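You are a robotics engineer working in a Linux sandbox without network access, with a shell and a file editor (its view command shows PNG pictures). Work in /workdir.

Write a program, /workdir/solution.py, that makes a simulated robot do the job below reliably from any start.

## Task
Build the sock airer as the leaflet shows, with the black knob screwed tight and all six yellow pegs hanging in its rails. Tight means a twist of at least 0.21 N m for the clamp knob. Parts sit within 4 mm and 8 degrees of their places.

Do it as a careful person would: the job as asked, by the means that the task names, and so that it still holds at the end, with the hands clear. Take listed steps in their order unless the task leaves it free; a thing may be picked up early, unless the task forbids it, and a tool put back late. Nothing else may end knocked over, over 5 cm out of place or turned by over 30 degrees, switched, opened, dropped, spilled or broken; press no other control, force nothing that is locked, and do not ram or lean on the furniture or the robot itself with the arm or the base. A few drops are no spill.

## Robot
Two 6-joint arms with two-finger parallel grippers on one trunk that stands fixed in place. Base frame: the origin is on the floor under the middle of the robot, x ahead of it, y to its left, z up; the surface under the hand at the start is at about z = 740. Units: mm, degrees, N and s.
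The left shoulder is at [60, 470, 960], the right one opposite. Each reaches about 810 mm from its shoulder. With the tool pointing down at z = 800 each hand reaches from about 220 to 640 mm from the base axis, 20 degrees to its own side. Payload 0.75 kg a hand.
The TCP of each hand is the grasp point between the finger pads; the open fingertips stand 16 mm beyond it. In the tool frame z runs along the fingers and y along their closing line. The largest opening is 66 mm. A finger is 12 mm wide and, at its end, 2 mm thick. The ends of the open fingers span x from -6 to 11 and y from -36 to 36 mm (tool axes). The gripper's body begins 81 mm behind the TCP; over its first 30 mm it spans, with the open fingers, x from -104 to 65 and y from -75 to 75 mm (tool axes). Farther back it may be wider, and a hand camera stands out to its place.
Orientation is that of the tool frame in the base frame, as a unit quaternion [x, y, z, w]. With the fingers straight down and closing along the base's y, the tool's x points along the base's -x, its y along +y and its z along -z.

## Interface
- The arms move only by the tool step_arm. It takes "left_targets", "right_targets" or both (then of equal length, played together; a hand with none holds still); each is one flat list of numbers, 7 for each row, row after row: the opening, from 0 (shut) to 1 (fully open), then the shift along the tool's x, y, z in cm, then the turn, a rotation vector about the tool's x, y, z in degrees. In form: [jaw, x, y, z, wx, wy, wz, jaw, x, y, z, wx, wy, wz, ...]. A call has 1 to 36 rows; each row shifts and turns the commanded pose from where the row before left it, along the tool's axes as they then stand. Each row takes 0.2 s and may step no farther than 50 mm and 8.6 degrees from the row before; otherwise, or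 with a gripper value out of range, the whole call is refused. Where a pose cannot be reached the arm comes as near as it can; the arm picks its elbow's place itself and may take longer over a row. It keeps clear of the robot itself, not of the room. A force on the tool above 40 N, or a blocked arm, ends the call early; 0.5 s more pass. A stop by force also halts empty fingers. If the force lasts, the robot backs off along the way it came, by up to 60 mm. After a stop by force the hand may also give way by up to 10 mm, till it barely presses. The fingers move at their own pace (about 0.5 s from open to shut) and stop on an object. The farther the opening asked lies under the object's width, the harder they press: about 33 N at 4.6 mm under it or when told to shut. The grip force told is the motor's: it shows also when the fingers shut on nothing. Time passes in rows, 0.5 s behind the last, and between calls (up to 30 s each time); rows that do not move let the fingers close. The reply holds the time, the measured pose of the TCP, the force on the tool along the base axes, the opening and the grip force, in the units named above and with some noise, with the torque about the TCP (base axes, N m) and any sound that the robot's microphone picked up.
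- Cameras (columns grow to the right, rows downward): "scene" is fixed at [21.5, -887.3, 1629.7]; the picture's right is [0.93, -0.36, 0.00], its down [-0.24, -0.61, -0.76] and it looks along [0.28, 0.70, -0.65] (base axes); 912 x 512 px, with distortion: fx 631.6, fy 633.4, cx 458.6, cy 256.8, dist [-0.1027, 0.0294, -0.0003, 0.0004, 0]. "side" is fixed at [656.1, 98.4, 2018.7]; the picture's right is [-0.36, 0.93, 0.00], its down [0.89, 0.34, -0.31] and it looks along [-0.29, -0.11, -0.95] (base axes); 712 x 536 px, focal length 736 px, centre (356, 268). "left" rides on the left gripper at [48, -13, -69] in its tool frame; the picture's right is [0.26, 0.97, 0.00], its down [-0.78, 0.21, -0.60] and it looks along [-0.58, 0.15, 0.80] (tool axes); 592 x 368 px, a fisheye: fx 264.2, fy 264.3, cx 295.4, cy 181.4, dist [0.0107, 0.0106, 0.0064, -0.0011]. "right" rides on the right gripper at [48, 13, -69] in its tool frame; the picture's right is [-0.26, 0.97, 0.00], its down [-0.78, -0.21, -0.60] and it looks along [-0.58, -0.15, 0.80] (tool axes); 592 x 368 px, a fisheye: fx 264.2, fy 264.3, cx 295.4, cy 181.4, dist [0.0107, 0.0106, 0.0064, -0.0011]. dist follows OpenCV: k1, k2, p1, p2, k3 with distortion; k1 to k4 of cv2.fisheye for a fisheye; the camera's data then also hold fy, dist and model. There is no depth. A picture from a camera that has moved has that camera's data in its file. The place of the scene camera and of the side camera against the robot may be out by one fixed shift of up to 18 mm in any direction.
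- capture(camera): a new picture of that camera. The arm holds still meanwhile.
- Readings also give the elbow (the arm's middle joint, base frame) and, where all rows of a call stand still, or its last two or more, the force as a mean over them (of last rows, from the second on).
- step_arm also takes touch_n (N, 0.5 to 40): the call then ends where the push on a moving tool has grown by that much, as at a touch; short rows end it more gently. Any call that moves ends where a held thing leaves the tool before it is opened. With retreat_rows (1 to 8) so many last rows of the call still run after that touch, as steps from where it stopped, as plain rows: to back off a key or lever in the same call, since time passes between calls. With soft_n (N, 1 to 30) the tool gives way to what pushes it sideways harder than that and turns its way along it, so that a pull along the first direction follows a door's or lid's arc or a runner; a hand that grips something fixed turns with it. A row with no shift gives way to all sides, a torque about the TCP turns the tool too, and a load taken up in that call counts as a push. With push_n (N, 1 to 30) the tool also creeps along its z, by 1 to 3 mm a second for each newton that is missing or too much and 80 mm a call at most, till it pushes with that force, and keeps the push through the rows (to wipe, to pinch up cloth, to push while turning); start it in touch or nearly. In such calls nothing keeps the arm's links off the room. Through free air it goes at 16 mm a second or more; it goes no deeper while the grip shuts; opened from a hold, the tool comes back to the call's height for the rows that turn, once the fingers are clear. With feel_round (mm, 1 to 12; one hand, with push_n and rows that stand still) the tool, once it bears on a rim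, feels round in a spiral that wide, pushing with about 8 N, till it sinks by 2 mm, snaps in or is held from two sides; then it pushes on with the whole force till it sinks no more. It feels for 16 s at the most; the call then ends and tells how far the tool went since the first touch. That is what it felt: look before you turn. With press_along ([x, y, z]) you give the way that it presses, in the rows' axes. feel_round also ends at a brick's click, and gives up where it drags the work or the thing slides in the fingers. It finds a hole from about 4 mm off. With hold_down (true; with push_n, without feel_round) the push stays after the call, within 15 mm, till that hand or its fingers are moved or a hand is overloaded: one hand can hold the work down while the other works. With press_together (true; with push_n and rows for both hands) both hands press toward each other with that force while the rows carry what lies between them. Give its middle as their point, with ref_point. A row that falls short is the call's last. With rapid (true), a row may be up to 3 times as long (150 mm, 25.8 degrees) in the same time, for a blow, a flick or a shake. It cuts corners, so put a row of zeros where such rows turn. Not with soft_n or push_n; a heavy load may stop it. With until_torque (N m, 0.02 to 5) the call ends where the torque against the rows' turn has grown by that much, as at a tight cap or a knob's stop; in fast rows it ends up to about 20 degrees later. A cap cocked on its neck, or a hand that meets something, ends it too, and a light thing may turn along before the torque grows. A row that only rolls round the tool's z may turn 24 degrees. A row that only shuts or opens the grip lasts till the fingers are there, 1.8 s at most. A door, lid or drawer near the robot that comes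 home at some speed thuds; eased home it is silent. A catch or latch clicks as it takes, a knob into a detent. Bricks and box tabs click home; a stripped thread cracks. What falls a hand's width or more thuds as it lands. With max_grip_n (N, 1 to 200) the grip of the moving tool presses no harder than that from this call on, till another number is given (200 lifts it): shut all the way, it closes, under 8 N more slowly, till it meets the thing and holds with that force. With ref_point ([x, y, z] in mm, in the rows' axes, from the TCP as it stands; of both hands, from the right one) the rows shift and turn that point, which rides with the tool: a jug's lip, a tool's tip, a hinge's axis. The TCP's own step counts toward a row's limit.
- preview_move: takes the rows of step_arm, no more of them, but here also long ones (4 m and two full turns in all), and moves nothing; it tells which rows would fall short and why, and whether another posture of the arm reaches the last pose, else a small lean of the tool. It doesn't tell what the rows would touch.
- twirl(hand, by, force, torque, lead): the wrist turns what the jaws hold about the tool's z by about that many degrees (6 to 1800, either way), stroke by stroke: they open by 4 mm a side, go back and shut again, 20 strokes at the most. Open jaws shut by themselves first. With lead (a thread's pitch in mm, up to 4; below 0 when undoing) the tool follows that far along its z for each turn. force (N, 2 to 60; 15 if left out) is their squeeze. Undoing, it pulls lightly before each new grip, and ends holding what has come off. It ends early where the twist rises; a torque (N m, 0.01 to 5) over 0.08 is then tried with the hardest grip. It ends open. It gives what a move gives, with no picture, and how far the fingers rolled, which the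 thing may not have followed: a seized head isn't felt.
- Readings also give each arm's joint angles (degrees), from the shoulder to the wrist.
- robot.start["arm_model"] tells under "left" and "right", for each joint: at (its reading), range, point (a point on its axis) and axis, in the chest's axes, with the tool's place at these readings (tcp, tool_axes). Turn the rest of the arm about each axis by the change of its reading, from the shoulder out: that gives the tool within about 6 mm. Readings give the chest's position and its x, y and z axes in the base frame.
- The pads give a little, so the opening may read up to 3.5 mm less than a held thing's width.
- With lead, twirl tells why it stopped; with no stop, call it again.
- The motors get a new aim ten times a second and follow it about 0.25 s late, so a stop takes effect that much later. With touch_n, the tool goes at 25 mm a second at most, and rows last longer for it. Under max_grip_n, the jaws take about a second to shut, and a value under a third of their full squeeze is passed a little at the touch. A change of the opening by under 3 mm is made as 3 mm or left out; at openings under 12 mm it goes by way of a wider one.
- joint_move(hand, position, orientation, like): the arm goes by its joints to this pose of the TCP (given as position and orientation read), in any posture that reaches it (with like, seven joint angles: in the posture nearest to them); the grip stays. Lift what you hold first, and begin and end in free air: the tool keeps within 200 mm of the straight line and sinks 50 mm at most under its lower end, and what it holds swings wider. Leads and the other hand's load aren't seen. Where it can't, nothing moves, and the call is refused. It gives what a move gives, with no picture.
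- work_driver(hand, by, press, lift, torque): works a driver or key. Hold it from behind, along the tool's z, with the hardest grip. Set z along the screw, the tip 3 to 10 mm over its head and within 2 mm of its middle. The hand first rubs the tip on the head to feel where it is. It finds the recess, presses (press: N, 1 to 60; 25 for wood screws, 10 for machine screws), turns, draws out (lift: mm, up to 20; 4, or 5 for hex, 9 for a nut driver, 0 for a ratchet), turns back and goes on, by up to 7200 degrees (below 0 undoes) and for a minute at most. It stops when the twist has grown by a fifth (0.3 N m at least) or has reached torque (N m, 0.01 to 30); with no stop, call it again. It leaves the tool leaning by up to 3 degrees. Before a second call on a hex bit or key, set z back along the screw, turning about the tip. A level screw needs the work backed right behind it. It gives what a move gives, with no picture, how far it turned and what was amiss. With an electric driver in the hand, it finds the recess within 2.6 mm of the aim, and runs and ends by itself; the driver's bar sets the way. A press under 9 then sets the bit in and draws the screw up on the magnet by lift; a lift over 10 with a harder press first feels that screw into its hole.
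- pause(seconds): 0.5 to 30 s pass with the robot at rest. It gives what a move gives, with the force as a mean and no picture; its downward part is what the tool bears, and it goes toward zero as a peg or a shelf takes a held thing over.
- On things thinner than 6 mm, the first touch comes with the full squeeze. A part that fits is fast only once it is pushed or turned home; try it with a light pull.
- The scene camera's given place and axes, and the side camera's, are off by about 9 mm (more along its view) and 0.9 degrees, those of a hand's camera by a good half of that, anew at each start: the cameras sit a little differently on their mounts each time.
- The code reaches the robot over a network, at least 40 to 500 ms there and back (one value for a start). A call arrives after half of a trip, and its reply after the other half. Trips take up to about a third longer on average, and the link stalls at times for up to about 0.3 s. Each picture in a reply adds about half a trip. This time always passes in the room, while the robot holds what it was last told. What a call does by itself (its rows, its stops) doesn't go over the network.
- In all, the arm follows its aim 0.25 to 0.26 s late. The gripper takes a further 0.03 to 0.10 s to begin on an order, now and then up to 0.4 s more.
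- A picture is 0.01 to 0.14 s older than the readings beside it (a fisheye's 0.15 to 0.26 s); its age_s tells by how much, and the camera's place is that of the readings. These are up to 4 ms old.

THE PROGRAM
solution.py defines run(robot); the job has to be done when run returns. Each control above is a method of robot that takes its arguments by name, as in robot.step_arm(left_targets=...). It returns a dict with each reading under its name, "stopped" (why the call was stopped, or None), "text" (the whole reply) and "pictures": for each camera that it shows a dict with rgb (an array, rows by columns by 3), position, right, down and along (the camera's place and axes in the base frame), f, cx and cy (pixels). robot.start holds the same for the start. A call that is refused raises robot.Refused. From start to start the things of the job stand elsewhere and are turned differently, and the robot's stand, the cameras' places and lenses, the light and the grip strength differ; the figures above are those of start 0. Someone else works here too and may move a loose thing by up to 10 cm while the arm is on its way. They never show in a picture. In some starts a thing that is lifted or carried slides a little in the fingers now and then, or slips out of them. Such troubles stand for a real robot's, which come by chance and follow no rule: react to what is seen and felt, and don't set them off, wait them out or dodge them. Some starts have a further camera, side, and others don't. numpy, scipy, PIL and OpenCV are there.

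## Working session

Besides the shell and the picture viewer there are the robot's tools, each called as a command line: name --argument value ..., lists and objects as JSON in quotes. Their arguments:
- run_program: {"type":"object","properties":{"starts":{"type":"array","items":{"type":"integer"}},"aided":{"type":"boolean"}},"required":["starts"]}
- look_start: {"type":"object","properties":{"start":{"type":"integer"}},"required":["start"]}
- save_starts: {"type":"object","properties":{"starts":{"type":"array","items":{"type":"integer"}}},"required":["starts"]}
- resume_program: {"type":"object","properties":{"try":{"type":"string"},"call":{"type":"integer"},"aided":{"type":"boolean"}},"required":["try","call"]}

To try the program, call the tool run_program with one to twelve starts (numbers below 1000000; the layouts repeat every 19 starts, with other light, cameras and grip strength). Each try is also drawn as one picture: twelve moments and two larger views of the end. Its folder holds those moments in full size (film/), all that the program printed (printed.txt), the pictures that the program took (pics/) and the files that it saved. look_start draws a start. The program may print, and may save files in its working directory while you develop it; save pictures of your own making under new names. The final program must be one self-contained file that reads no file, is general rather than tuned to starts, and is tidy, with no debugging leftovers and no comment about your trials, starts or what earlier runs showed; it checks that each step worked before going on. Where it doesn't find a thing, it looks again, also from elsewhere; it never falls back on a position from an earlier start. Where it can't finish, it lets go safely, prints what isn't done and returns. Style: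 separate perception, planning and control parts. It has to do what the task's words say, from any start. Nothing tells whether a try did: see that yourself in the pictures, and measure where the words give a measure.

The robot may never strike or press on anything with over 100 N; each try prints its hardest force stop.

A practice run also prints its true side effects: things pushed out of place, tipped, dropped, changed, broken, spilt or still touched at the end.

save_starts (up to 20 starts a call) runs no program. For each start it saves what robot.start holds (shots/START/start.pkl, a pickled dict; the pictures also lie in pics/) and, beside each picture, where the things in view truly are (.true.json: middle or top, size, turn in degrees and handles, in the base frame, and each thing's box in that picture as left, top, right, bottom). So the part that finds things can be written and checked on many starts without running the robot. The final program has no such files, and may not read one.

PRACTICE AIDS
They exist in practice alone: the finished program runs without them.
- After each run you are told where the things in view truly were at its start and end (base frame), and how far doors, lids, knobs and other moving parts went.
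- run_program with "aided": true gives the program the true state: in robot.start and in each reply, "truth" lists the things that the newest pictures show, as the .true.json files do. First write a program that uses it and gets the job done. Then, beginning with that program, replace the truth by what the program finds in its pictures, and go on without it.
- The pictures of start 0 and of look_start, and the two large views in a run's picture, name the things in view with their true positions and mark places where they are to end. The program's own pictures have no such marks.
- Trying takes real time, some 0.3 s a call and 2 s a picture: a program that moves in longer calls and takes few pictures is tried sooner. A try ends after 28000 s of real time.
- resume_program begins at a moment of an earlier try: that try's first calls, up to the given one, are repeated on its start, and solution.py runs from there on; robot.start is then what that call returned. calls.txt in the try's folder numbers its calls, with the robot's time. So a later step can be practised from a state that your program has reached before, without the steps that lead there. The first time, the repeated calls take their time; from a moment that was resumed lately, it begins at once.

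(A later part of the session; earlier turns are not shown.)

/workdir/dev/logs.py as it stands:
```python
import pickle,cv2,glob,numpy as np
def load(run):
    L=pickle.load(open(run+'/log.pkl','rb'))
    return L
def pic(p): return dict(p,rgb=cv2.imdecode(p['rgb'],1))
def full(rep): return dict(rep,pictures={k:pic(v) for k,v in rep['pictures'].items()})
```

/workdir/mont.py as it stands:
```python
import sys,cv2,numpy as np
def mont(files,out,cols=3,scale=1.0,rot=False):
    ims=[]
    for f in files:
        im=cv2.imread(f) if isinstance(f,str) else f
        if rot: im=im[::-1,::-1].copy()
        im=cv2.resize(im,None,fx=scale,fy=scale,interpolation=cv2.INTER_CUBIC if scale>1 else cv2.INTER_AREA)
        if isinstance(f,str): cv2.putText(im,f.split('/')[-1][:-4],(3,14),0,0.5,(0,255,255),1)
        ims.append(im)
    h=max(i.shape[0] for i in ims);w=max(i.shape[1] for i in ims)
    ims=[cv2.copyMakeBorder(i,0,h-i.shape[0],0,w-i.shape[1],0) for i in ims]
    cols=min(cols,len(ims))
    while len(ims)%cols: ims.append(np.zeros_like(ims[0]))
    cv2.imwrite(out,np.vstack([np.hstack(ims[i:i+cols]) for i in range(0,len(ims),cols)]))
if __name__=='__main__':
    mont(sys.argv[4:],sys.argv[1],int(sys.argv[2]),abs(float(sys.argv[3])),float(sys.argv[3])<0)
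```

```bash
cd /workdir; cat src/h_skills.py src/i_seating.py
```

```text
# ======================================================================================
# Control: taking things and putting them down
# ======================================================================================

PARKED = np.array([5.0, -25.0, 110.0, 0.0, 90.0, 0.0])


def mirrored(joints, side):
    """Joint angles given for the left arm, for either arm."""
    return np.array(joints, float) * (MIRROR if side == "right" else 1)


def unhindered(stopped):
    if stopped:
        raise Trouble(stopped)


def travel_to(arm, world, joints):
    arm.drift = np.eye(4)
    if joint_margin(joints) < -3:
        raise Trouble("a pose is out of reach")
    body = Body(arm.model, max(arm.opening, 66 * arm.jaw), arm.load)
    path = plan_path(body, world.obstacles(), arm.joints, joints)
    if path is None:
        raise Trouble("there is no clear path")
    unhindered(arm.follow(path[1:], 22 if arm.load else 36, learn=False))


def park(arm, world):
    if travel(arm.joints, mirrored(PARKED, arm.side)) > 60:
        travel_to(arm, world, mirrored(PARKED, arm.side))


def close_in(arm, goal, tolerance):
    for _ in range(3):
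        unhindered(arm.glide(goal))
        if gap(arm.tool(), goal)[0] < tolerance:
            break


def look_at(arm, world, thing):
    """Corrects what is known of a loose thing by a close look."""
    view, before = arm.look(), thing.pose
    support = see_loose(view, thing, world.things)
    TRACE("look at", thing.kind, support, to_twist(inverse(before) @ thing.pose), view=view, things=world.things)
    if support < DOUBTFUL:
        thing.pose = before
        raise Trouble(f"the {thing.kind} is not where it was")


def grip(arm, world, thing, grasp):
    """Closes the fingers on a thing, after a close look at it."""
    planned = thing.pose_in_grip() @ grasp.pose
    arm.jaw = grasp.opening / 66
    travel_to(arm, world, arm.model.joints(planned @ shift(z=-BACK_OFF)))
    unhindered(arm.glide(planned @ shift(z=15 - BACK_OFF)))
    look_at(arm, world, thing)
    tool = thing.pose_in_grip() @ grasp.pose
    distance, angle = gap(planned, tool)
    if distance > 8 or angle > 12:
        raise Rethink(f"the {thing.kind} lies differently")
    close_in(arm, tool @ shift(z=-8), 2)
    unhindered(arm.glide(tool))
    offset = to_twist(inverse(arm.tool()) @ tool)
    arm.set_opening(0)
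    TRACE("gripped", thing.kind, arm.opening, grasp.width, offset)
    if not -3.6 < arm.opening - grasp.width < 2:
        withdraw(arm, grasp.opening)
        raise Trouble(f"the fingers missed the {thing.kind}")
    world.things.remove(thing)
    arm.load, arm.grasp = Thing(thing.kind, from_twist(offset * [1, 0, 1, 0, 1, 0]) @ inverse(grasp.pose)), grasp


def pick(arm, world, thing, grasp):
    grip(arm, world, thing, grasp)
    unhindered(arm.glide(shift(z=rise_of(thing)) @ arm.tool(), learn=False))


def withdraw(arm, opening):
    arm.set_opening(opening)
    arm.glide(arm.tool() @ shift(z=-BACK_OFF), pace=12, learn=False)


def let_go(arm, world):
    thing, arm.load = Thing(arm.load.kind, arm.tool() @ arm.load.pose), None
    world.things.append(thing)
    withdraw(arm, arm.grasp.opening)
    return thing


def hold_at(arm, pose):
    """The pose of the tool that has the held thing at a pose."""
    return pose @ inverse(arm.load.pose)


def miss(arm, pose):
    """The twist from a pose to that of the held thing."""
    return to_twist(inverse(pose) @ arm.tool() @ arm.load.pose)


def put_down(arm, world, goal):
    travel_to(arm, world, arm.model.joints(hold_at(arm, shift(z=TABLE_RISE) @ goal)))
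    view = arm.look()
    see_held(view, arm.load)
    TRACE("over place", view=view, things=[Thing(arm.load.kind, view.tool @ arm.load.pose)])
    close_in(arm, hold_at(arm, shift(z=8) @ goal), 2)
    arm.glide(hold_at(arm, shift(z=-1.5) @ goal))
    TRACE("down", miss(arm, goal))
    thing = let_go(arm, world)
    thing.pose = shift(*(thing.middle() - carry(goal, thing.shape.middle[None])[0])[:2]) @ goal
    look_at(arm, world, thing)


def slide_base(arm, world, base, grasp, goal):
    """Drags the base over the table, taking some of its weight."""
    grip(arm, world, base, grasp)
    way = way_of_base(base.pose, goal)
    ahead = shift(*4 * unit(goal[:3, 3] - base.pose[:3, 3]))
    stopped = arm.glide(*hold_at(arm, shift(z=16) @ np.array([*way, ahead @ goal])), pace=4, learn=False)
    TRACE("slid", stopped, miss(arm, goal), arm.force)
    arm.relax()
    base = let_go(arm, world)
    base.pose = shift(*base.pose[:2, 3], TABLE_Z) @ turn("z", heading(base.pose[:3, 0]))
    look_at(arm, world, base)


def empty_hand(arm, world):
    """Puts down whatever the hand holds, and gets the hand clear of the things."""
    if arm.load and arm.load.kind == "base":
        arm.relax()
        let_go(arm, world)
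    elif arm.load:
        held = Thing(arm.load.kind, arm.tool() @ arm.load.pose)
        if Body(arm.model, arm.opening, arm.load).clearance(world.obstacles(), arm.joints) < 3:
            arm.glide(shift(z=rise_of(held)) @ arm.tool(), learn=False)
        place = place_for_load(arm.model, arm.load, arm.grasp.opening, world.obstacles())
        if place is None:
            raise Trouble(f"there is no room to put the {held.kind} down")
        put_down(arm, world, place)
    elif Body(arm.model, arm.opening).clearance(world.obstacles(), arm.joints) < 5:
        withdraw(arm, min(arm.opening + 13, 66) if arm.jaw == 0 else arm.opening)


# ======================================================================================
# Control: seating the parts and screwing the knob tight
# ======================================================================================

# How far above its seat a part first meets its counterpart, and how much it leans while it finds the hole.
ENTRY = {"post": 34, "hub": 52, "white rail": 40, "red rail": 31, "disc": 22, "knob": 12, "peg": 50}
INSERTED = ("post", "peg")
LEAN, INSET = 7.0, 2.0
TIGHT, FIRM = 0.25, 0.32


def watch_load(arm, view):
    if arm.load and see_held(view, arm.load) < DOUBTFUL - 0.1:
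        TRACE("lost", view=view, things=[Thing(arm.load.kind, view.tool @ arm.load.pose)])
        raise Trouble(f"the {arm.load.kind} is not to be seen in the fingers")


def watch_tower(arm, world, schedule=NARROW):
    """Takes a picture, and corrects by it the held part, the tower, and where the hand is."""
    view = arm.look()
    watch_load(arm, view)
    support = see_tower(view, world.tower, world.things, schedule)
    if support is not None:
        arm.drift = view.tool @ inverse(arm.model.tool(view.joints))
    TRACE("watch", support, to_twist(inverse(arm.model.tool(view.joints)) @ view.tool)[:3], np.array([heading(t.pose[:3, 0]) for t in world.tower.values()][:5]), view=view, things=list(world.tower.values()) + ([Thing(arm.load.kind, view.tool @ arm.load.pose)] if arm.load else []))
    if support is not None and support < DOUBTFUL:
        raise Trouble("the airer is not where it was")
    return view


def watch_hole(arm, world, seat):
    """Corrects where the hand is by the edges round a hole alone. Returns the direction of sight, scaled to rise by one."""
    view, mouth = arm.look(), seat.pose(ENTRY[seat.kind])[:3, 3]
    view.camera, view.tool = arm.drift @ view.camera, arm.drift @ view.tool
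    height = carry(view.tool, arm.load.pose[None, :3, 3])[0, 2]
    watch_load(arm, view)
    holder, support = see_detail(view, seat.anchor, mouth, 34, world.things)
    if support < DOUBTFUL:
        raise Trouble(f"the hole for the {seat.kind} is not to be seen")
    sight = (view.camera[:3, 3] - mouth) / (view.camera[2, 3] - mouth[2])
    arm.drift = seat.anchor.pose @ inverse(holder) @ arm.drift
    arm.drift = shift(*sight * (height - (arm.tool() @ arm.load.pose)[2, 3])) @ arm.drift
    TRACE("hole", support, miss(arm, seat.pose(ENTRY[seat.kind])), view=view, things=[Thing(seat.anchor.kind, holder), Thing(arm.load.kind, view.tool @ arm.load.pose)])
    return sight


def look_past_load(arm, world, seat):
    """Brings the held part next to its seat, where it does not hide it, and looks."""
    tool = hold_at(arm, seat.pose(ENTRY[seat.kind] + 18))
    aside = tool[:3, 1 if "rail" in seat.kind else 0] * [-1, -1, 0] * (seat.kind not in INSERTED)
    joints = arm.model.joints(shift(*np.outer(aside, (32, 20, 10, 0))) @ tool)
    room = Body(arm.model, arm.opening, arm.load).clearance(world.obstacles(), np.nan_to_num(joints))
    travel_to(arm, world, joints[np.argmax(np.append((joint_margin(joints) > 1) & (room > 3), True)) % 4])
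    watch_tower(arm, world, WIDE)


def hover(arm, place, tolerance, look):
    """Brings the held part to `place(6)`, just over the point of first touch, and checks that by looks."""
    for is_looking in (True, True, False, False):
        unhindered(arm.approach(hold_at(arm, place(18)), hold_at(arm, place(6))))
        if is_looking:
            look()
        TRACE("hover", miss(arm, place(6)))
        if length(miss(arm, place(6))[:2]) < tolerance:
            break


def sink(arm, pose):
    """Lowers the hand straight down, by as much as the held part is above a pose."""
    arm.glide(shift(z=-miss(arm, pose)[2]) @ arm.tool(), pace=4, learn=False)
    TRACE("sunk", miss(arm, pose), arm.force)


def start_on_stud(arm, world, seat, attempt):
    """Lowers the part straight over the post's tip; later attempts aim a little to one side."""
    entry = ENTRY[seat.kind]
    aside = shift(*turn("z", 137 * attempt)[:3, 0] * 1.2 * (attempt > 1))
    hover(arm, lambda height: seat.pose(entry + height) @ aside, 0.9, lambda: watch_tower(arm, world))
    sink(arm, seat.pose(entry - 7))


def leaning(corner):
    """The turn that makes one corner of an upright part's foot its lowest."""
    return from_twist(np.array([0, 0, 0, -corner[1], corner[0], 0]) * LEAN)


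def ranked_corners(arm, world, mouth):
    """The corners of a hole, the best first to edge a part toward.

    The wrist should not swing the part downward, and the airer has least play outward and clockwise.
    """
    outward = unit((mouth[:3, 3] - SHOULDERS[arm.side]) * [1, 1, 0])
    spoke = (mouth[:3, 3] - world.tower[0].pose[:3, 3]) * [1, 1, 0]

    def cost(corner):
        tool, way = hold_at(arm, mouth @ leaning(corner)), mouth[:3, :3] @ corner
        rise = way @ outward * (tool[:3, 2] @ outward)
        return min(strain(arm.model, tool, 20), 30) + 6 * max(-rise, 0) + 3 * (way @ spoke < -20) + 3 * (np.cross(spoke, way)[2] > 20)

    return sorted((X + Y, X - Y, Y - X, -X - Y), key=cost)


def start_in_hole(arm, world, seat, attempt):
    """Dips the leaning part's lowest corner into the hole, and edges it to the hole's corner till it sinks in."""
    corner = ranked_corners(arm, world, seat.pose(ENTRY[seat.kind]))[attempt // 2 % 3]
    inset = INSET + attempt % 2
    hover(arm, lambda height: seat.pose(ENTRY[seat.kind] + height + 1) @ shift(*-inset * corner) @ leaning(corner), 1.3,
          lambda: watch_hole(arm, world, seat))
    mouth, aim = seat.pose(ENTRY[seat.kind]), arm.joints
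    swings = mouth[:3, :3].T @ arm.swings(arm.load.pose[:3, 3])
    first, edged, is_blocked = miss(arm, mouth)[2], 0.0, False
    for _ in range(16):
        height = miss(arm, mouth)[2]
        if height < -4.2 or edged > inset + 7:
            break
        edged += 1.25 * is_blocked
        is_blocked = not arm.tap(aim + (edged * corner + (height - first - 2) * Z) @ swings, is_blocked)
        TRACE("tap", edged, miss(arm, mouth)[:3] * (corner + Z), shoulder_torque(arm), arm.joints - aim)
    if miss(arm, mouth)[2] > -3.6:
        return False
    arm.drift = shift(*mouth[:3, :2] @ (-0.5 * miss(arm, mouth)[:2])) @ arm.drift
    for depth in (10, 16):
        arm.glide(hold_at(arm, mouth @ shift(z=-depth)), pace=4, learn=False)
        TRACE("upright", miss(arm, mouth), shoulder_torque(arm))
        if miss(arm, mouth)[2] > 4.5 - depth:
            return False
    return True


def has_entered(arm, world, seat):
    """Whether the part is past the rim; if it seems so, it is lowered further to make sure."""
    entry = ENTRY[seat.kind]
    for depth, next_depth in ((2, 13), (8, None)):
        watch_tower(arm, world, WIDE)
        TRACE("seen", miss(arm, seat.pose(entry)))
        if miss(arm, seat.pose(entry))[2] > -depth:
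            return False
        if next_depth is None or seat.kind == "knob":
            return True
        arm.glide(hold_at(arm, seat.pose(entry - next_depth)), pace=4, learn=False)


def insert(arm, world, seat):
    """Seats the held part, lets go of it, and makes sure that it is home."""
    entry = ENTRY[seat.kind]
    look_past_load(arm, world, seat)
    for attempt in range(7):
        (start_in_hole if seat.kind in INSERTED else start_on_stud)(arm, world, seat, attempt)
        entered = has_entered(arm, world, seat)
        TRACE("RESULT", seat.kind, seat.index, attempt, entered, arm.side, arm.joints.round())
        if entered:
            break
        arm.glide(shift(z=12 - miss(arm, seat.pose(entry))[2]) @ arm.tool(), learn=False)
        watch_tower(arm, world, WIDE)
    else:
        raise Trouble(f"the {seat.kind} does not go in")
    if seat.kind != "knob":
        arm.glide(hold_at(arm, seat.pose(1 if seat.kind == "peg" else -2)), pace=4, learn=False)
        TRACE("lowered", miss(arm, seat.pose()), arm.force)
        arm.relax()
    part = let_go(arm, world)
    part.pose = seat.pose(6 * (seat.kind == "knob"))
    view = watch_tower(arm, world, WIDE)
    lift, support = see_lift(view, part, seat.pose(), entry, world.things)
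    TRACE("SEATED", seat.kind, lift, support, view=view, things=[part])
    if support < DOUBTFUL:
        raise Trouble(f"the {seat.kind} is not in its seat")
    if lift > (entry - 1 if seat.kind == "knob" else 3.5):
        raise Rethink(f"the {seat.kind} is stuck above its seat")
    world.add(part, seat)


def over_knob(arm, world, height):
    """The upright pose of the tool that has the pads at a height over the disc, with the hand turned far back."""
    centre = carry(world.tower[POST].pose @ within_holder(KNOB), Z[None] * (height + PAD[2]))[0]
    tool = shift(*centre) @ POINTING_DOWN
    return tool @ turn("z", -140 - arm.model.joints(tool)[5])


def fresh_grip(arm, angle):
    arm.set_opening(44)
    arm.roll(angle, 23)
    arm.set_opening(0)
    if abs(arm.opening - GRIPS["knob"][2]) > 3.6:
        raise Trouble("the fingers missed the knob")


def tighten(arm, idle):
    """Turns the knob on slowly, and returns the greatest twist beyond that of a free turn."""
    fresh_grip(arm, -60)
    twist = 0.0
    for _ in range(14):
        arm.roll(arm.command[5] + 3, 1)
        twist = max(twist, abs(arm.torque[2]) - idle)
        TRACE("tighten", arm.joints[5], arm.torque[2], idle)
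        if twist > FIRM:
            break
    return twist


def screw_knob(arm, world):
    """Runs the knob down its thread stroke by stroke, tightens it, and makes sure that it lies on the disc."""
    arm.jaw = 44 / 66
    travel_to(arm, world, arm.model.joints(over_knob(arm, world, 42)))
    for _ in range(2):
        watch_tower(arm, world, WIDE)
        unhindered(arm.approach(over_knob(arm, world, 34), over_knob(arm, world, 15)))
    TRACE("over knob", to_twist(inverse(over_knob(arm, world, 15)) @ arm.tool()))
    arm.relax()
    idle, twist = [], 0.0
    for _ in range(14):
        fresh_grip(arm, -150)
        stopped = arm.roll(150, 12, until_torque=0.15)
        TRACE("stroke", stopped, arm.opening, arm.joints[5], arm.torque, to_twist(inverse(over_knob(arm, world, 15)) @ arm.tool())[:3])
        if stopped:
            twist = tighten(arm, np.median(idle or [0.05]))
        else:
            idle.append(abs(arm.torque[2]))
        if twist > TIGHT:
            break
    withdraw(arm, 44)
    knob, seat = world.tower[KNOB], world.seats(KNOB)[0]
    view = watch_tower(arm, world, WIDE)
    lift, support = see_lift(view, Thing("knob", knob.pose), seat.pose(), ENTRY["knob"], world.obstacles().without(knob).things)
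    TRACE("KNOB", twist, lift, support)
    if twist <= TIGHT or lift > 3.5:
        raise Trouble("the knob is not screwed home")
```

```bash
cd /workdir; cat src/j_job.py; cat dev/rec.py dev/build.py dev/exC.py dev/sim.py
```

```text
# ======================================================================================
# The job
# ======================================================================================

# Joint angles of the left arm and openings with which its camera sees the whole table; the right arm mirrors them.
SURVEY = [([-60, 0, 100, 5, 76, -53], 33), ([-56, 28, 62, 20, 75, -100], 66), ([-37, 41, 39, -14, 86, -135], 66),
          ([-29, 36, 45, 0, 86, -2], 12), ([-32, 35, 48, 11, 86, 134], 33), ([-11, 35, 46, 2, 99, 67], 66),
          ([15, 7, 90, -13, 90, 116], 50), ([-20, -21, 122, 11, 88, 51], 66)]
MOST_TROUBLES, MOST_STEPS = 14, 120


class Job:
    """Decides what to do next from what is known, and does it."""

    def __init__(self, robot):
        self.arms = {side: Arm(robot, side) for side in SIDES}
        self.models = {side: arm.model for side, arm in self.arms.items()}
        self.world, self.refusal = None, robot.Refused
        self.seatings, self.relays = {}, collections.Counter()
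        self.is_known = self.is_tight = False

    def go(self, arm, joints):
        """Moves an empty hand; before anything is known of the table, it stays high over it."""
        if self.world:
            travel_to(arm, self.world, joints)
        else:
            unhindered(arm.follow([joints], learn=False))

    def sweep(self):
        """Pictures of the whole table from both hands."""
        views = []
        self.go(self.arms["right"], mirrored(PARKED, "right"))
        for side, arm in self.arms.items():
            for joints, opening in SURVEY[::1 if side == "left" else -1]:
                joints = mirrored(joints, side)
                if not self.world or Body(arm.model, opening).clearance(self.world.obstacles(), joints) > 12:
                    arm.jaw = opening / 66
                    self.go(arm, joints)
                    views.append(arm.look())
            self.go(arm, mirrored(PARKED, side))
        return views

    def close_ups(self, points):
        """Pictures of places on the table from several sides."""
        views = []
        for point in points:
            for side, joints in places_to_look_from(self.models, point, self.world.obstacles()):
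                arm = self.arm_for(side)
                arm.jaw = 1.0
                travel_to(arm, self.world, joints)
                views.append(arm.look())
        return views

    def take_stock(self):
        """Finds out where everything is. What is not found is looked for again from close by."""
        views, world = self.sweep(), self.world
        if world is None:
            calibrate(views)
            world = self.world = World([], None)
        label_colours(views)
        tower = list(world.tower.values())
        if len(tower) == 1:
            world.tower, tower = {}, []
        kept = still_there(views, [thing for thing in world.things if thing not in tower], tower)
        world.things = tower + kept
        for is_second_look in (False, True):
            if is_second_look:
                points = sorted(world.ground.strangers(), key=lambda point: abs(point[1]))
                views += self.close_ups(points[:len(world.missing(KIT)) + 1])
                label_colours(views)
            world.things += find_things(views, world.missing(KIT + FURNISHINGS), world.things)
            settle_all(views, [thing for thing in world.things if thing not in tower], tower)
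            world.ground = Ground(views, world.things)
            TRACE("stock", world.missing(KIT + FURNISHINGS), [(t.kind, t.middle().round().tolist(), round(heading(t.pose[:3, 0])), round(float(t.pose[2, 2]), 1)) for t in world.loose()])
            if not world.missing(KIT):
                break

    def arm_for(self, side):
        """One arm, once the other is out of the way."""
        for other, arm in self.arms.items():
            if other != side:
                park(arm, self.world)
        return self.arms[side]

    def relay(self, move):
        arm = self.arm_for(move.side)
        pick(arm, self.world, move.thing, move.grasp)
        put_down(arm, self.world, move.goal)

    def slide(self, move):
        slide_base(self.arm_for(move.side), self.world, move.thing, move.grasp, move.goal)

    def seat(self, move):
        arm = self.arm_for(move.side)
        pick(arm, self.world, move.thing, move.grasp)
        insert(arm, self.world, move.goal)

    def seating(self, index):
        """The cost of seating a part once its turn has come, for each arm and grasp."""
        if index not in self.seatings:
            self.seatings[index] = seating_costs(self.models, self.world.seats(index), self.world.foreseen(index)).min(0)
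        return self.seatings[index]

    def relay_for(self, thing, index):
        """The best move of a loose part to a place where it hinders nothing and is handy when its turn comes."""
        world = self.world
        way = [] if world.tower else way_of_base(world.loose("base")[0].pose, world.site)[::2]
        later = world.foreseen(index).plus(*world.loose(), *[Thing("base", pose) for pose in way])
        move = best_relay(self.models, thing, self.seating(index), world.obstacles(), later)
        TRACE("relay for", thing.kind, index, thing.middle()[:2], move.cost, move.side, move.goal[:2, 3] if move.side else None)
        return move

    def pairs(self, kind):
        """For the loose parts of a kind: the cost of seating each without a relay, the part, and its number."""
        world, indices = self.world, self.world.open_places(kind)
        pairs = pair_up(self.models, world.loose(kind), [self.seating(index) for index in indices], world.foreseen(indices[0]))
        return [(cost, thing, indices[k]) for cost, thing, k in pairs]

    def set_aside(self, thing, depth=0):
        move = self.relay_for(thing, next(index for _, other, index in self.pairs(thing.kind) if other is thing))
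        if np.isfinite(move.cost):
            self.relay(move)
        else:
            self.free(thing, lambda obstacles: taking_costs(self.models, thing, obstacles).min(), depth)

    def free(self, thing, cost_among, depth=0):
        """Moves away the loose part that most hinders the handling of a thing, or else plans a skewed grip."""
        obstacles = self.world.obstacles()
        near = sorted((other for other in self.world.loose() if other is not thing and other.kind != "base"),
                      key=lambda other: other.distance(thing.middle()[None])[0])[:4]
        costs = [cost_among(obstacles.without(other)) for other in near]
        TRACE("free", thing.kind, [t.kind for t in near], np.array(costs))
        if np.isinf(cost_among(obstacles.without(*near))):
            for thing.skew in (15, -15, 25, -25, 0):
                if thing.skew and np.isfinite(cost_among(obstacles.without(*near))):
                    return
            near = []
        if depth > 2 or not near:
            raise Trouble(f"no way to take the {thing.kind}")
        self.set_aside(near[int(np.argmin(costs))], depth + 1)

    def choose_site(self):
        world, base = self.world, self.world.loose("base")[0]
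        loose = [thing for thing in world.loose() if thing is not base]
        fixed = world.obstacles().without(*world.loose())
        for site in rank_sites(self.models, base, loose, fixed)[:60:3]:
            if np.isfinite(best_slide(self.models, base, site, fixed).cost):
                return site
        raise Trouble("no room to build")

    def place_base(self):
        """One step toward having the base where both arms can work on it."""
        world, base = self.world, self.world.loose("base")[0]
        if world.site is None:
            world.site = self.choose_site()
            TRACE("site", base.pose[:2, 3], world.site[:2, 3], heading(world.site[:3, 0]))
        ways = base.pose @ symmetries("base")
        distances, angles = gap(world.site, ways)
        if distances[0] < 12 and angles.min() < 12:
            base.pose = ways[angles.argmin()]
            world.tower[0] = base
            self.seatings.clear()
            return
        way = way_of_base(base.pose, world.site)[:, :2, 3]
        blockers = [thing for thing in world.loose() if thing is not base and lies_in_way(thing, way)]
        if blockers:
            return self.set_aside(min(blockers, key=lambda thing: taking_costs(self.models, thing, world.obstacles()).min()))
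        move = best_slide(self.models, base, world.site, world.obstacles())
        TRACE("slide", move.cost, move.side)
        if np.isfinite(move.cost):
            self.slide(move)
        else:
            self.free(base, lambda obstacles: best_slide(self.models, base, world.site, obstacles).cost)

    def lay_out(self):
        """Moves a small part that would be hard to get at, or to hand over, once the rails are up."""
        pairs = [pair for kind in ("peg", "knob", "disc") if self.world.loose(kind) for pair in self.pairs(kind)]
        for cost, thing, index in sorted(pairs, key=lambda pair: -pair[0]):
            if cost > self.seating(index).min() + 3 * RELAY_COST and self.relays[index] < (3 if cost < DEAD_END else 6):
                move = self.relay_for(thing, index)
                if move.cost < min(cost, DEAD_END):
                    self.relays[index] += 1
                    self.relay(move)
                    return True
        return False

    def add_part(self, kind):
        """One step toward having the next part of a kind in its seat."""
        world, models = self.world, self.models
        if KIT.index(kind) <= KIT.index("red rail") and self.lay_out():
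            return
        obstacles, moves = world.obstacles(), []
        for _, thing, index in self.pairs(kind):
            seats = world.seats(index)
            costs = seating_costs(models, seats, obstacles.without(thing)) + taking_costs(models, thing, obstacles)
            moves.append((cheapest(costs, thing, seats), index))
        move, index = min(moves, key=lambda entry: entry[0].cost)
        TRACE("direct", kind, index, move.thing.middle()[:2], move.cost, move.side)
        if move.cost > self.seating(index).min() + 2 * RELAY_COST:
            relays = [(self.relay_for(other.thing, k), k) for other, k in moves if other is move or np.isinf(move.cost)]
            relay, k = min(relays, key=lambda entry: entry[0].cost)
            if relay.cost + 2 * self.relays[k] < move.cost and self.relays[k] < 8:
                self.relays[k] += 1
                return self.relay(relay)
        if np.isfinite(move.cost):
            self.seat(move)
        else:
            self.free(move.thing, lambda others: taking_costs(models, move.thing, others).min())

    def screw(self):
        costs = {side: strain(arm.model, over_knob(arm, self.world, 15), 30) for side, arm in self.arms.items()}
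        screw_knob(self.arm_for(min(costs, key=costs.get)), self.world)
        self.is_tight = True

    def undone(self):
        """The steps of the leaflet that are still to do."""
        steps = [KIT[index] for index in self.world.open_places()] if self.world else list(KIT)
        if not self.is_tight:
            steps.insert(len([step for step in steps if step != "peg"]), "tightening")
        return steps

    def step(self):
        step = self.undone()[0]
        if step == "tightening":
            self.screw()
        elif not self.world.loose(step):
            raise Trouble(f"the {step} is not to be seen")
        elif step == "base":
            self.place_base()
        else:
            self.add_part(step)

    def clear_hands(self):
        for arm in self.arms.values() if self.world else ():
            empty_hand(arm, self.world)
            park(arm, self.world)

    def build(self):
        """Does step after step; after any trouble it frees the hands and looks over the table again."""
        troubles = 0
        for _ in range(MOST_STEPS):
            CHECK(self)
            try:
                if not self.is_known:
                    self.clear_hands()
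                    self.take_stock()
                    self.is_known = True
                elif self.undone():
                    self.step()
                else:
                    break
            except Rethink as news:
                TRACE("RETHINK", str(news))
            except (Trouble, self.refusal) as trouble:
                print("Trouble:", trouble)
                TRACE("TROUBLE", str(trouble), [f.name for f in _tb.extract_tb(trouble.__traceback__)][2:])
                troubles, self.is_known = troubles + 1, False
                if troubles > MOST_TROUBLES:
                    break


def run(robot):
    job = Job(robot)
    job.build()
    job.clear_hands()
    print("Not done: " + ", ".join(job.undone()) if job.undone() else "The airer is built.")

# ---- dev only: recorder -------------------------------------------------------------
import pickle as _pk, time as _tm, traceback as _tb, os as _os, sys as _sys, io as _io
np.set_printoptions(suppress=True, linewidth=200, precision=2)
cv2.setNumThreads(1)
class Recorder:
    now = None
    def __init__(s, robot, first=0):
        s._r = robot; s.start = robot.start; s.Refused = robot.Refused; s.calls = first; s.time = robot.start.get("time")
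        s.log = [("start", {}, s._strip(robot.start))]; s.trace = open("trace.txt", "w", buffering=1); s.shots = 0; Recorder.now = s
    def _strip(s, rep):
        out = dict(rep)
        out["pictures"] = {k: dict(v, rgb=cv2.imencode(".png", v["rgb"], [cv2.IMWRITE_PNG_COMPRESSION, 1])[1]) for k, v in rep.get("pictures", {}).items()}
        return out
    def note(s, tag, **kw): s.log.append(("note", dict(kw, tag=tag), None))
    def __getattr__(s, name):
        if name.startswith("__"): raise AttributeError(name)
        def call(**kw):
            s.calls += 1
            try: rep = getattr(s._r, name)(**kw)
            except s.Refused as e:
                s.log.append((name, kw, str(e))); TRACE("REFUSED", name, str(e)); raise
            s.time = rep.get("time", s.time)
            extra = [l for l in rep["text"].split("\n") if not l.startswith(("time", "left", "right", "chest", "stops so far"))]
            if extra and name != "capture": TRACE("says", name, extra)
            s.log.append((name, kw, s._strip(rep))); return rep
        return call
    def save(s): _pk.dump(s.log, open("log.pkl", "wb"))
def _draw(v, things, sc=2, gamma=.8):
    im = cv2.resize((255 * (v.image[..., ::-1] / 255) ** gamma).astype(np.uint8), None, fx=sc, fy=sc, interpolation=cv2.INTER_CUBIC)
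    for t in things:
        s = EdgeSamples.of(v, t, things)
        if len(s.points) < 2: continue
        s.match(1)
        for p, o, w in zip(s.pixels, s.offsets, s.weights): cv2.circle(im, tuple(np.round(((p + .5) * sc - .5) * 16).astype(int)), int(7 * sc), (255, 0, 255) if w > 0 and abs(o) < .9 else (255, 255, 0), -1, cv2.LINE_AA, 4)
    return im[::-1, ::-1].copy()
def TRACE(*a, view=None, things=()):
    r = Recorder.now
    if r is None: return
    tag = ""
    if view is not None:
        r.shots += 1; tag = " [v%03d]" % r.shots; cv2.imwrite("v%03d.jpg" % r.shots, _draw(view, list(things)), [cv2.IMWRITE_JPEG_QUALITY, 88])
        r.note("view", n=r.shots, call=r.calls, camera=view.camera.copy(), tool=view.tool.copy(), joints=view.joints, opening=view.opening, side=view.model.side, errors=view.model.errors.copy(), things=[(t.kind, t.pose.copy()) for t in things])
    print("%4d %6.1f %4.0f" % (r.calls, r.time, _tm.process_time()), *("%.2f" % x if isinstance(x, float) else x for x in a), tag, file=r.trace)
class _P(_pk.Pickler):
    def persistent_id(s, o):
        if isinstance(o, Recorder): return "robot"
        if o is Recorder.now.Refused: return "refused"
        if isinstance(o, Ground):
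            if not hasattr(o, "path"):
                o.path = _os.path.abspath("ground%d.pkl" % Recorder.now.calls); _pk.dump(o.__dict__, open(o.path, "wb"))
            return "ground:" + o.path
        if isinstance(o, Shape): return "shape:" + next(k for k, v in SHAPES.items() if v is o)
        if isinstance(o, type) and globals().get(o.__name__) is o: return "class:" + o.__name__
class _U(_pk.Unpickler):
    def persistent_load(s, p):
        if p == "refused": return Recorder.now.Refused if Recorder.now else KeyError
        if p.startswith("ground:"):
            g = Ground.__new__(Ground); g.__dict__.update(_pk.load(open(p[7:], "rb"))); return g
        return Recorder.now if p == "robot" else SHAPES[p[6:]] if p.startswith("shape:") else globals()[p[6:]]
    def find_class(s, m, n): return globals()[n] if m == "__main__" else super().find_class(m, n)
def CHECK(state):
    r = Recorder.now; _P(open("cp%d.pkl" % r.calls, "wb")).dump(state); TRACE("checkpoint", r.calls)
def RESTORE(path): return _U(open(path, "rb")).load()
def shoulder_torque(arm):
    return float(np.cross((arm.reading[:3, 3] - SHOULDERS[arm.side]) / 1000, arm.force) @ -turn("z", arm.joints[0])[:3, 1])
"""build.py dev [run call] [extra.py] | final"""
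import sys,glob,re
src=''.join(open(f).read() for f in sorted(glob.glob('/workdir/src/*.py')))
if sys.argv[1]=='final':
    src=''.join(l for l in src.splitlines(True) if not re.match(r'\s*(TRACE|CHECK)\(',l))
    open('/workdir/solution.py','w').write(src)
else:
    a=sys.argv[2:];extra=open(a.pop()).read() if a and a[-1].endswith('.py') else ''
    cp=repr(f'/workdir/runs/{a[0]}/cp{a[1]}.pkl') if a else None
    open('/workdir/solution.py','w').write(src+open('/workdir/dev/rec.py').read()+f'''
def main(job):
    job.build(); job.clear_hands()
    print("Not done: " + ", ".join(job.undone()) if job.undone() else "The airer is built.")
{extra}
def run(robot):
    import resource
    r = Recorder(robot, {a[1] if a else 0})
    try: main(RESTORE({cp}) if {cp} else Job(r))
    except Exception: print(_tb.format_exc()[-700:]); TRACE(_tb.format_exc())
    finally: r.save(); print("cpu", round(_tm.process_time()), "MB", resource.getrusage(0).ru_maxrss >> 10, "calls", r.calls, "t", r.time)
''')
def main(job):
    world = job.world; arm = job.arms["left"]; np.random.seed(1)
    watch_tower(arm, world, WIDE)
    peg = min(world.loose("peg"), key=lambda t: length(t.middle()[:2] - [522, 266]))
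    seats = world.seats(12); ob = world.obstacles()
    move = cheapest(seating_costs(job.models, seats, ob.without(peg)) + taking_costs(job.models, peg, ob), peg, seats)
    pick(arm, world, peg, move.grasp); out = []
    for index in (12, 8, 9, 10, 7, 12, 8, 9, 10, 11, 9, 8, 10, 9, 12, 10):
        seat = min(world.seats(index), key=lambda s: strain(arm.model, hold_at(arm, s.pose(30)), 30))
        try:
            look_past_load(arm, world, seat)
            k = start_in_hole(arm, world, seat, 0)
        except Trouble as e: k = str(e)[:12]
        tilt = to_twist(arm.grasp.pose @ arm.load.pose)[3:]
        TRACE("RESULT", index, k, arm.joints.round(), tilt); out.append(k)
        arm.glide(shift(z=14 - miss(arm, seat.pose(50))[2]) @ arm.tool(), learn=False)
    print(out)
exec(open('/workdir/dev/layouts.py').read().split("if __name__")[0])
from multiprocessing import Pool
OUT=[]
def TRACE(*a,**k): OUT.append(' '.join('%.1f'%x if isinstance(x,float) else str(x) for x in a))
def fake_world(n):
    tr=layout_truth(n);things=truth_things(tr)
    for t in tr:
        if t['tilt']>20: things.append(Thing('peg',shift(*t['centre'][:2])@turn('z',t['yaw'])@resting_poses('peg')[1]))
    if not any(t.kind=='post block' for t in things): p=[t for t in things if t.kind=='post'][0];things.append(Thing('post block',p.pose@shift(z=-6)))
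    if not any(t.kind=='cover' for t in things): b=[t for t in things if t.kind=='peg block'][0];things.append(Thing('cover',shift(b.pose[0,3]+55,b.pose[1,3]-220,740)))
    c=[t for t in things if t.kind=='cover'][0].pose[:2,3];dx,dy=c-[410,-415]
    g=Ground.__new__(Ground);g.step=6.;g.origin=TABLE_BOUNDS[0];x,y=np.meshgrid(np.arange(180,780,6.),np.arange(-600,600,6.),indexing='ij')
    g.table=(x>255+dx)&(y<350+dy);g.heights=np.zeros(x.shape)
    g.heights[(x>584+dx)&(y>-150+dy)&(y<270+dy)]=20
    g.heights[(abs(x-490-dx)<45)&(abs(y+510-dy)<45)]=270;g.heights[(abs(x-380-dx)<20)&(abs(y+510-dy)<20)]=110;g.heights[(y<-570+dy)]=100;g.heights[(x>580+dx)&(y<-490+dy)]=280
    g.wall=255+dx+520;g.lean_leaflets();return World(things,g),(dx,dy)
class Sim(Job):
    def __init__(s,w):
        s.models={h:ArmModel(h) for h in SIDES};s.world=w;s.seatings={};s.relays=collections.Counter();s.log=[]
    def info(s,m,pose):
        T=pose@m.grasp.pose;q=s.models[m.side].joints(T);return '%s%.0f/%.0f'%(m.side[0],angle_between(T[:3,2],-Z),q[2])
    def relay(s,m): s.log.append('~'+m.thing.kind[:4]);m.thing.pose=m.goal
    def slide(s,m): s.log.append('slide'+s.info(m,m.goal));m.thing.pose=m.goal
    def seat(s,m): s.log.append(m.thing.kind[:4].upper()+s.info(m,m.goal.pose(ENTRY[m.thing.kind])));s.world.add(m.thing,m.goal)
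REAL={0:1007,1:39,13:123456,**{k:k for k in (2,3,4,5,6,7,8,9,11)}}
def one(n):
    OUT.clear();w,d=fake_world(n)
    if n in REAL:
        g=pickle.load(open(f'/workdir/runs/007_start{REAL[n]}/world.pkl','rb'))[2];lab,c=ndimage.label(g.heights)
        for k in range(1,c+1):
            if (lab==k).sum()<70 and np.argwhere(lab==k)[:,1].mean()*6-600>-400: g.heights[lab==k]=0
        solid=g.heights[...,None]>np.arange(60)*6;g.free=(ndimage.distance_transform_edt(~solid,6)-3).astype(np.float32);w.ground=g
    j=Sim(w);t0=time.time();err=''
    try:
        for _ in range(36):
            if not w.open_places(): break
            j.place_base() if not w.tower else j.add_part(KIT[w.open_places()[0]])
        else: err='LOOP'
    except Trouble as e: err=str(e)
    open(f'/workdir/view/sim{n}.txt','w').write('\n'.join(OUT))
    return f'{n} {np.round(d,-1)} site {w.site[:2,3]} {heading(w.site[:3,0]):.0f} {time.time()-t0:.0f}s {err} '+' '.join(j.log)
if __name__=='__main__':
    with Pool(2) as p:
        for r in p.imap(one,[int(a) for a in sys.argv[1:]] or range(19)): print(r,flush=True)
```

View /workdir/start0/pics/000_scene.png

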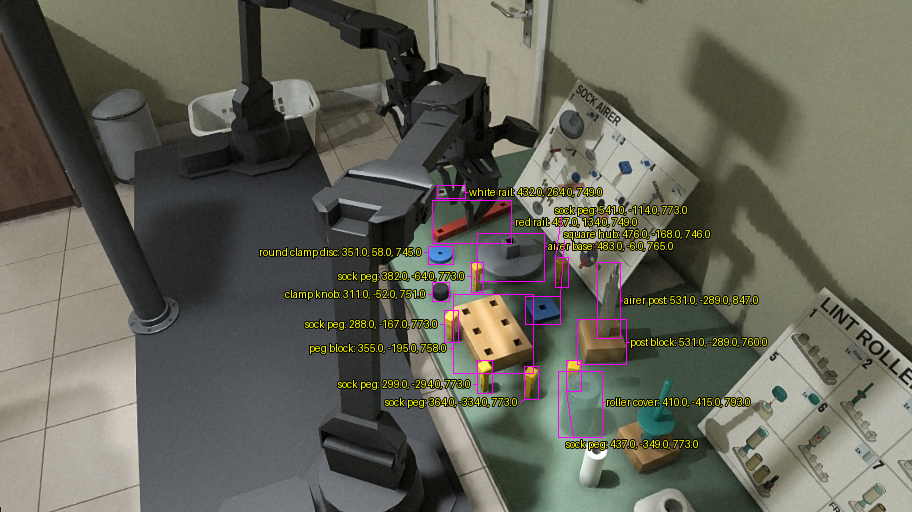

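```bash
cd /workdir; cat dev/lib.py dev/layouts.py dev/t6.py; ls runs | tr '\n' ' '; du -sh runs; df -h /workdir | tail -1
```

```text
import sys,glob,pickle,time,json
sys.path[:0]=['/workdir/dev','/workdir']
exec(compile(''.join(open(f).read() for f in sorted(glob.glob('/workdir/src/*.py'))),'/workdir/all.py','exec'))
open('/workdir/all.py','w').write(''.join(open(f).read() for f in sorted(glob.glob('/workdir/src/*.py'))))
def TRACE(*a,**k): pass
def CHECK(*a): pass
from logs import load,full,pic
from mont import mont
np.set_printoptions(suppress=True,linewidth=220,precision=2)
cv2.setNumThreads(1)
KIND={'airer base':'base','airer post':'post','square hub':'hub','white rail':'white rail','red rail':'red rail','sock peg':'peg','round clamp disc':'disc','clamp knob':'knob','peg block':'peg block','post block':'post block','roller cover':'cover'}
def tcp(rep,h): return pose_of(Rotation.from_quat(rep[h+'_orientation']).as_matrix(),rep[h+'_position'])
def campose(p): return pose_of(Rotation.from_matrix(np.c_[p['right'],p['down'],p['along']]).as_matrix(),p['position'])
def survey_views(run,use_cam=True):
    L=load(run);models={h:ArmModel(h) for h in SIDES};views=[];st=L[0][2];truth={}
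    rm={h:inverse(tcp(st,h))@campose(st['pictures'][h]) for h in SIDES}
    for n,k,r in L:
        if isinstance(r,dict):
            for t in r.get('truth',[]): truth.setdefault((t['name'],round(t['centre'][0]/8),round(t['centre'][1]/8)),t)
        if n in('step_arm','start'): last=r
        if n=='capture':
            h=k['camera'];p=pic(r['pictures'][h]);T=campose(p)@inverse(rm[h]) if use_cam else tcp(last,h)
            views.append(View(p,models[h],solve_joints(SHOULDERS[h],T),last[h+'_width']))
    return models,views,list(truth.values())
def truth_things(truth):
    return [Thing(KIND[t['name']],shift(*t['centre'][:2],t['foot_top_z'][0])@turn('z',t['yaw'])) for t in truth if t['name'] in KIND and t['tilt']<5]
def draw(v,things,sc=2,gamma=.8,match=False):
    im=cv2.resize((255*(v.image[...,::-1]/255)**gamma).astype(np.uint8),None,fx=sc,fy=sc,interpolation=cv2.INTER_CUBIC)
    for t in things:
        s=EdgeSamples.of(v,t,things)
        if len(s.points)<2: continue
        s.match(1)
        for p,o,w in zip(s.pixels,s.offsets,s.weights): cv2.circle(im,tuple(np.round(((p+.5)*sc-.5)*16).astype(int)),int(6*sc),(255,0,255) if w>0 and abs(o)<.9 or not match else (255,255,0),-1,cv2.LINE_AA,4)
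    return im[::-1,::-1].copy()
def calibrated(run):
    models,views,truth=survey_views(run);e,c,th=pickle.load(open('/workdir/dev/cal7.pkl','rb'))[run]
    for h in SIDES: models[h].errors=e[h].copy()
    for v,cc in zip(views,c): v.place(cc);v.mask_fingers()
    return models,views,[Thing(k,p) for k,p in th],truth
def compare(things,truth):
    tt=[t for t in truth if t['name'] in KIND];A=[];B=[]
    for t in things:
        if t.kind in('base','hub','disc','red rail','white rail','post block'):
            c=[x for x in tt if KIND[x['name']]==t.kind]
            if c: A.append(t.middle()[:2]);B.append(c[0]['centre'][:2])
    A=np.array(A);B=np.array(B);a=A-A.mean(0);b=B-B.mean(0);th=np.degrees(np.arctan2((a[:,0]*b[:,1]-a[:,1]*b[:,0]).sum(),(a*b).sum()))
    G=shift(*B.mean(0))@turn('z',th)@shift(*-A.mean(0));out=[]
    for t in things:
        c=[x for x in tt if KIND[x['name']]==t.kind];m=carry(G,t.middle()[None])[0]
        if not c: continue
        x=min(c,key=lambda x:length(m[:2]-x['centre'][:2]));p=360/len(symmetries(t.kind));dy=(heading((G@t.pose)[:3,0])-x['yaw']+p/2)%p-p/2
        e=length(m[:2]-x['centre'][:2])
        if e>2.5 or (p>20 and abs(dy)>7) or (t.pose[2,2]<.9)!=(x['tilt']>20): out.append(f"{t.kind} {e:.1f}mm {dy:.0f}deg up{t.pose[2,2]:.1f}/{x['tilt']}")
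    return f'n={len(things)} gauge {B.mean(0)-A.mean(0)} {th:.1f}',out
def topview(g,things):
    im=np.zeros(g.heights.shape+(3,),np.uint8);im[g.table]=(0,80,0);hm=cv2.applyColorMap(np.clip(g.heights*.9,0,255).astype(np.uint8),cv2.COLORMAP_JET);im[g.heights>0]=hm[g.heights>0]
    im=cv2.resize(im,None,fx=3,fy=3,interpolation=cv2.INTER_NEAREST)
    for t in things:
        for h in t.hulls(): cv2.polylines(im,[cv2.convexHull((((h[:,:2]-g.origin)/g.step+.5)*3)[:,::-1].astype(np.int32))],True,(255,255,255))
    return im[::-1,::-1].copy()
import re
def watch_views(run):
    tags={int(m[2]):int(m[1]) for l in open(run+'/trace.txt') for m in [re.match(r'\s*(\d+).* watch .*\[v(\d+)\]',l)] if m}
    L=load(run)
    for n,k,r in L:
        if n=='capture': p=r['pictures'][k['camera']]
        if n=='note' and k['tag']=='view' and k['n'] in tags:
            m=ArmModel(k['side']);m.errors=k['errors'];v=View(pic(p),m,k['joints'],k['opening']);th=[Thing(*t) for t in k['things']];held=None
            last=th[-1]
            if len(th)>1 and last.distance(carry(k['tool'],PAD[None]))[0]<1 and k['opening']<np.max(GRIPS[last.kind][2])+2:
                held=th.pop();held.pose=v.tool@inverse(k['tool'])@held.pose;v.hidden|=v.covered_by(held.hulls())
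            tower={}
            for t in th:
                if t.kind=='peg':
                    i=min(range(7,13),key=lambda i:length((tower[HOLDERS[i]].pose@within_holder(i))[:3,3]-t.pose[:3,3]))
                else: i=KIT.index(t.kind)
                tower[i]=t
            yield k['n'],tags[k['n']],v,tower,held
def crop(v,things,point,sc=4,r=(60,50)):
    im=draw(v,things,sc,.8,True);p=v.project(point[None])[0];h,w=im.shape[:2];x,y=int(w-p[0]*sc),int(h-p[1]*sc)
    im=cv2.copyMakeBorder(im,400,400,400,400,0);return im[400+y-r[1]*sc:400+y+r[1]*sc,400+x-r[0]*sc:400+x+r[0]*sc].copy()
def logged_views(run):
    L=load(run);out={}
    for n,k,r in L:
        if n=='capture': p=pic(r['pictures'][k['camera']])
        if n=='note' and k['tag']=='view':
            m=ArmModel(k['side']);m.errors=k['errors'];out[k['n']]=(View(p,m,k['joints'],k['opening']),[Thing(*t) for t in k['things']],k)
    return out
exec(open('/workdir/dev/lib.py').read())
def layout_truth(n):
    T={}
    for f in sorted(glob.glob(f'/workdir/shots/{n}/pics/*.true.json')):
        for t in json.load(open(f))['things']:
            T.setdefault((t['name'],round(t['centre'][0]),round(t['centre'][1])),t)
    return list(T.values())
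if __name__=='__main__':
    ims=[]
    for n in range(19):
        tr=layout_truth(n);im=np.full((300,560,3),40,np.uint8)
        px=lambda p:np.round(np.stack([(450-p[...,1])*.55,(750-p[...,0])*.55],-1)).astype(np.int32)
        for s in SHOULDERS.values():
            for r in (450,540): cv2.circle(im,tuple(px(s[:2])),int(r*.55),(70,70,70),1)
        for t in truth_things(tr):
            col={'plain':(200,200,200),'blue':(255,120,0),'red':(0,0,255),'yellow':(0,255,255),'black':(255,0,255),'wood':(60,120,180),'clear':(200,255,200)}[t.shape.colour]
            for h in t.hulls(): cv2.polylines(im,[cv2.convexHull(px(h[:,:2]))],True,col)
        oth=[t['name'] for t in tr if t['name'] not in KIND]
        cv2.putText(im,f'{n} n={len(truth_things(tr))}',(5,15),0,.5,(255,255,255));ims.append(im)
        print(n,len(tr),set(oth),[t['name'] for t in tr if t['tilt']>5])
    mont(ims+[ims[0]*0],'view/a.png',4,.85)
exec(open('/workdir/dev/lib.py').read())
from multiprocessing import Pool
LOG=[]
def TRACE(*a,**k): LOG.append(a)
def one(run):
    t0=time.time();models,views,truth=survey_views(run)
    calibrate(views);t1=time.time();LOG.clear()
    things=find_things(views,KIT+FURNISHINGS,[]);t2=time.time()
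    settle_all(views,things,[])
    g=Ground(views,things)
    print(run[9:],round(t1-t0),round(t2-t1),round(time.time()-t2),*compare(things,truth),[p[:2].round() for p in g.strangers()])
    if len(things)<16: print([l for l in LOG if l[1] in('peg','knob')])
    pickle.dump((models,things,g),open(run+'/world.pkl','wb'))
with Pool(2) as p: p.map(one,sorted(sum((glob.glob(a) for a in sys.argv[1:]),[])))
002_start0 003_start9 004_start10 004_start2 005_start10 007_start1007 007_start11 007_start123456 007_start2 007_start3 007_start39 007_start4 007_start5 007_start6 007_start7 007_start8 007_start9 008_start2 009_start2 010_start2 011_start2 012_start2 013_start2 014_start2 015_start2 016_start2 017_start2 018_start2 019_start2 020_start2 021_start2 022_start2 023_start2 024_start2 024_start4 024_start8 025_start2 026_start2 027_start2 028_start2 029_start2 030_start2 031_start2 2.1G	runs
/dev/vda        252G  4.4G   77G   6% /
```

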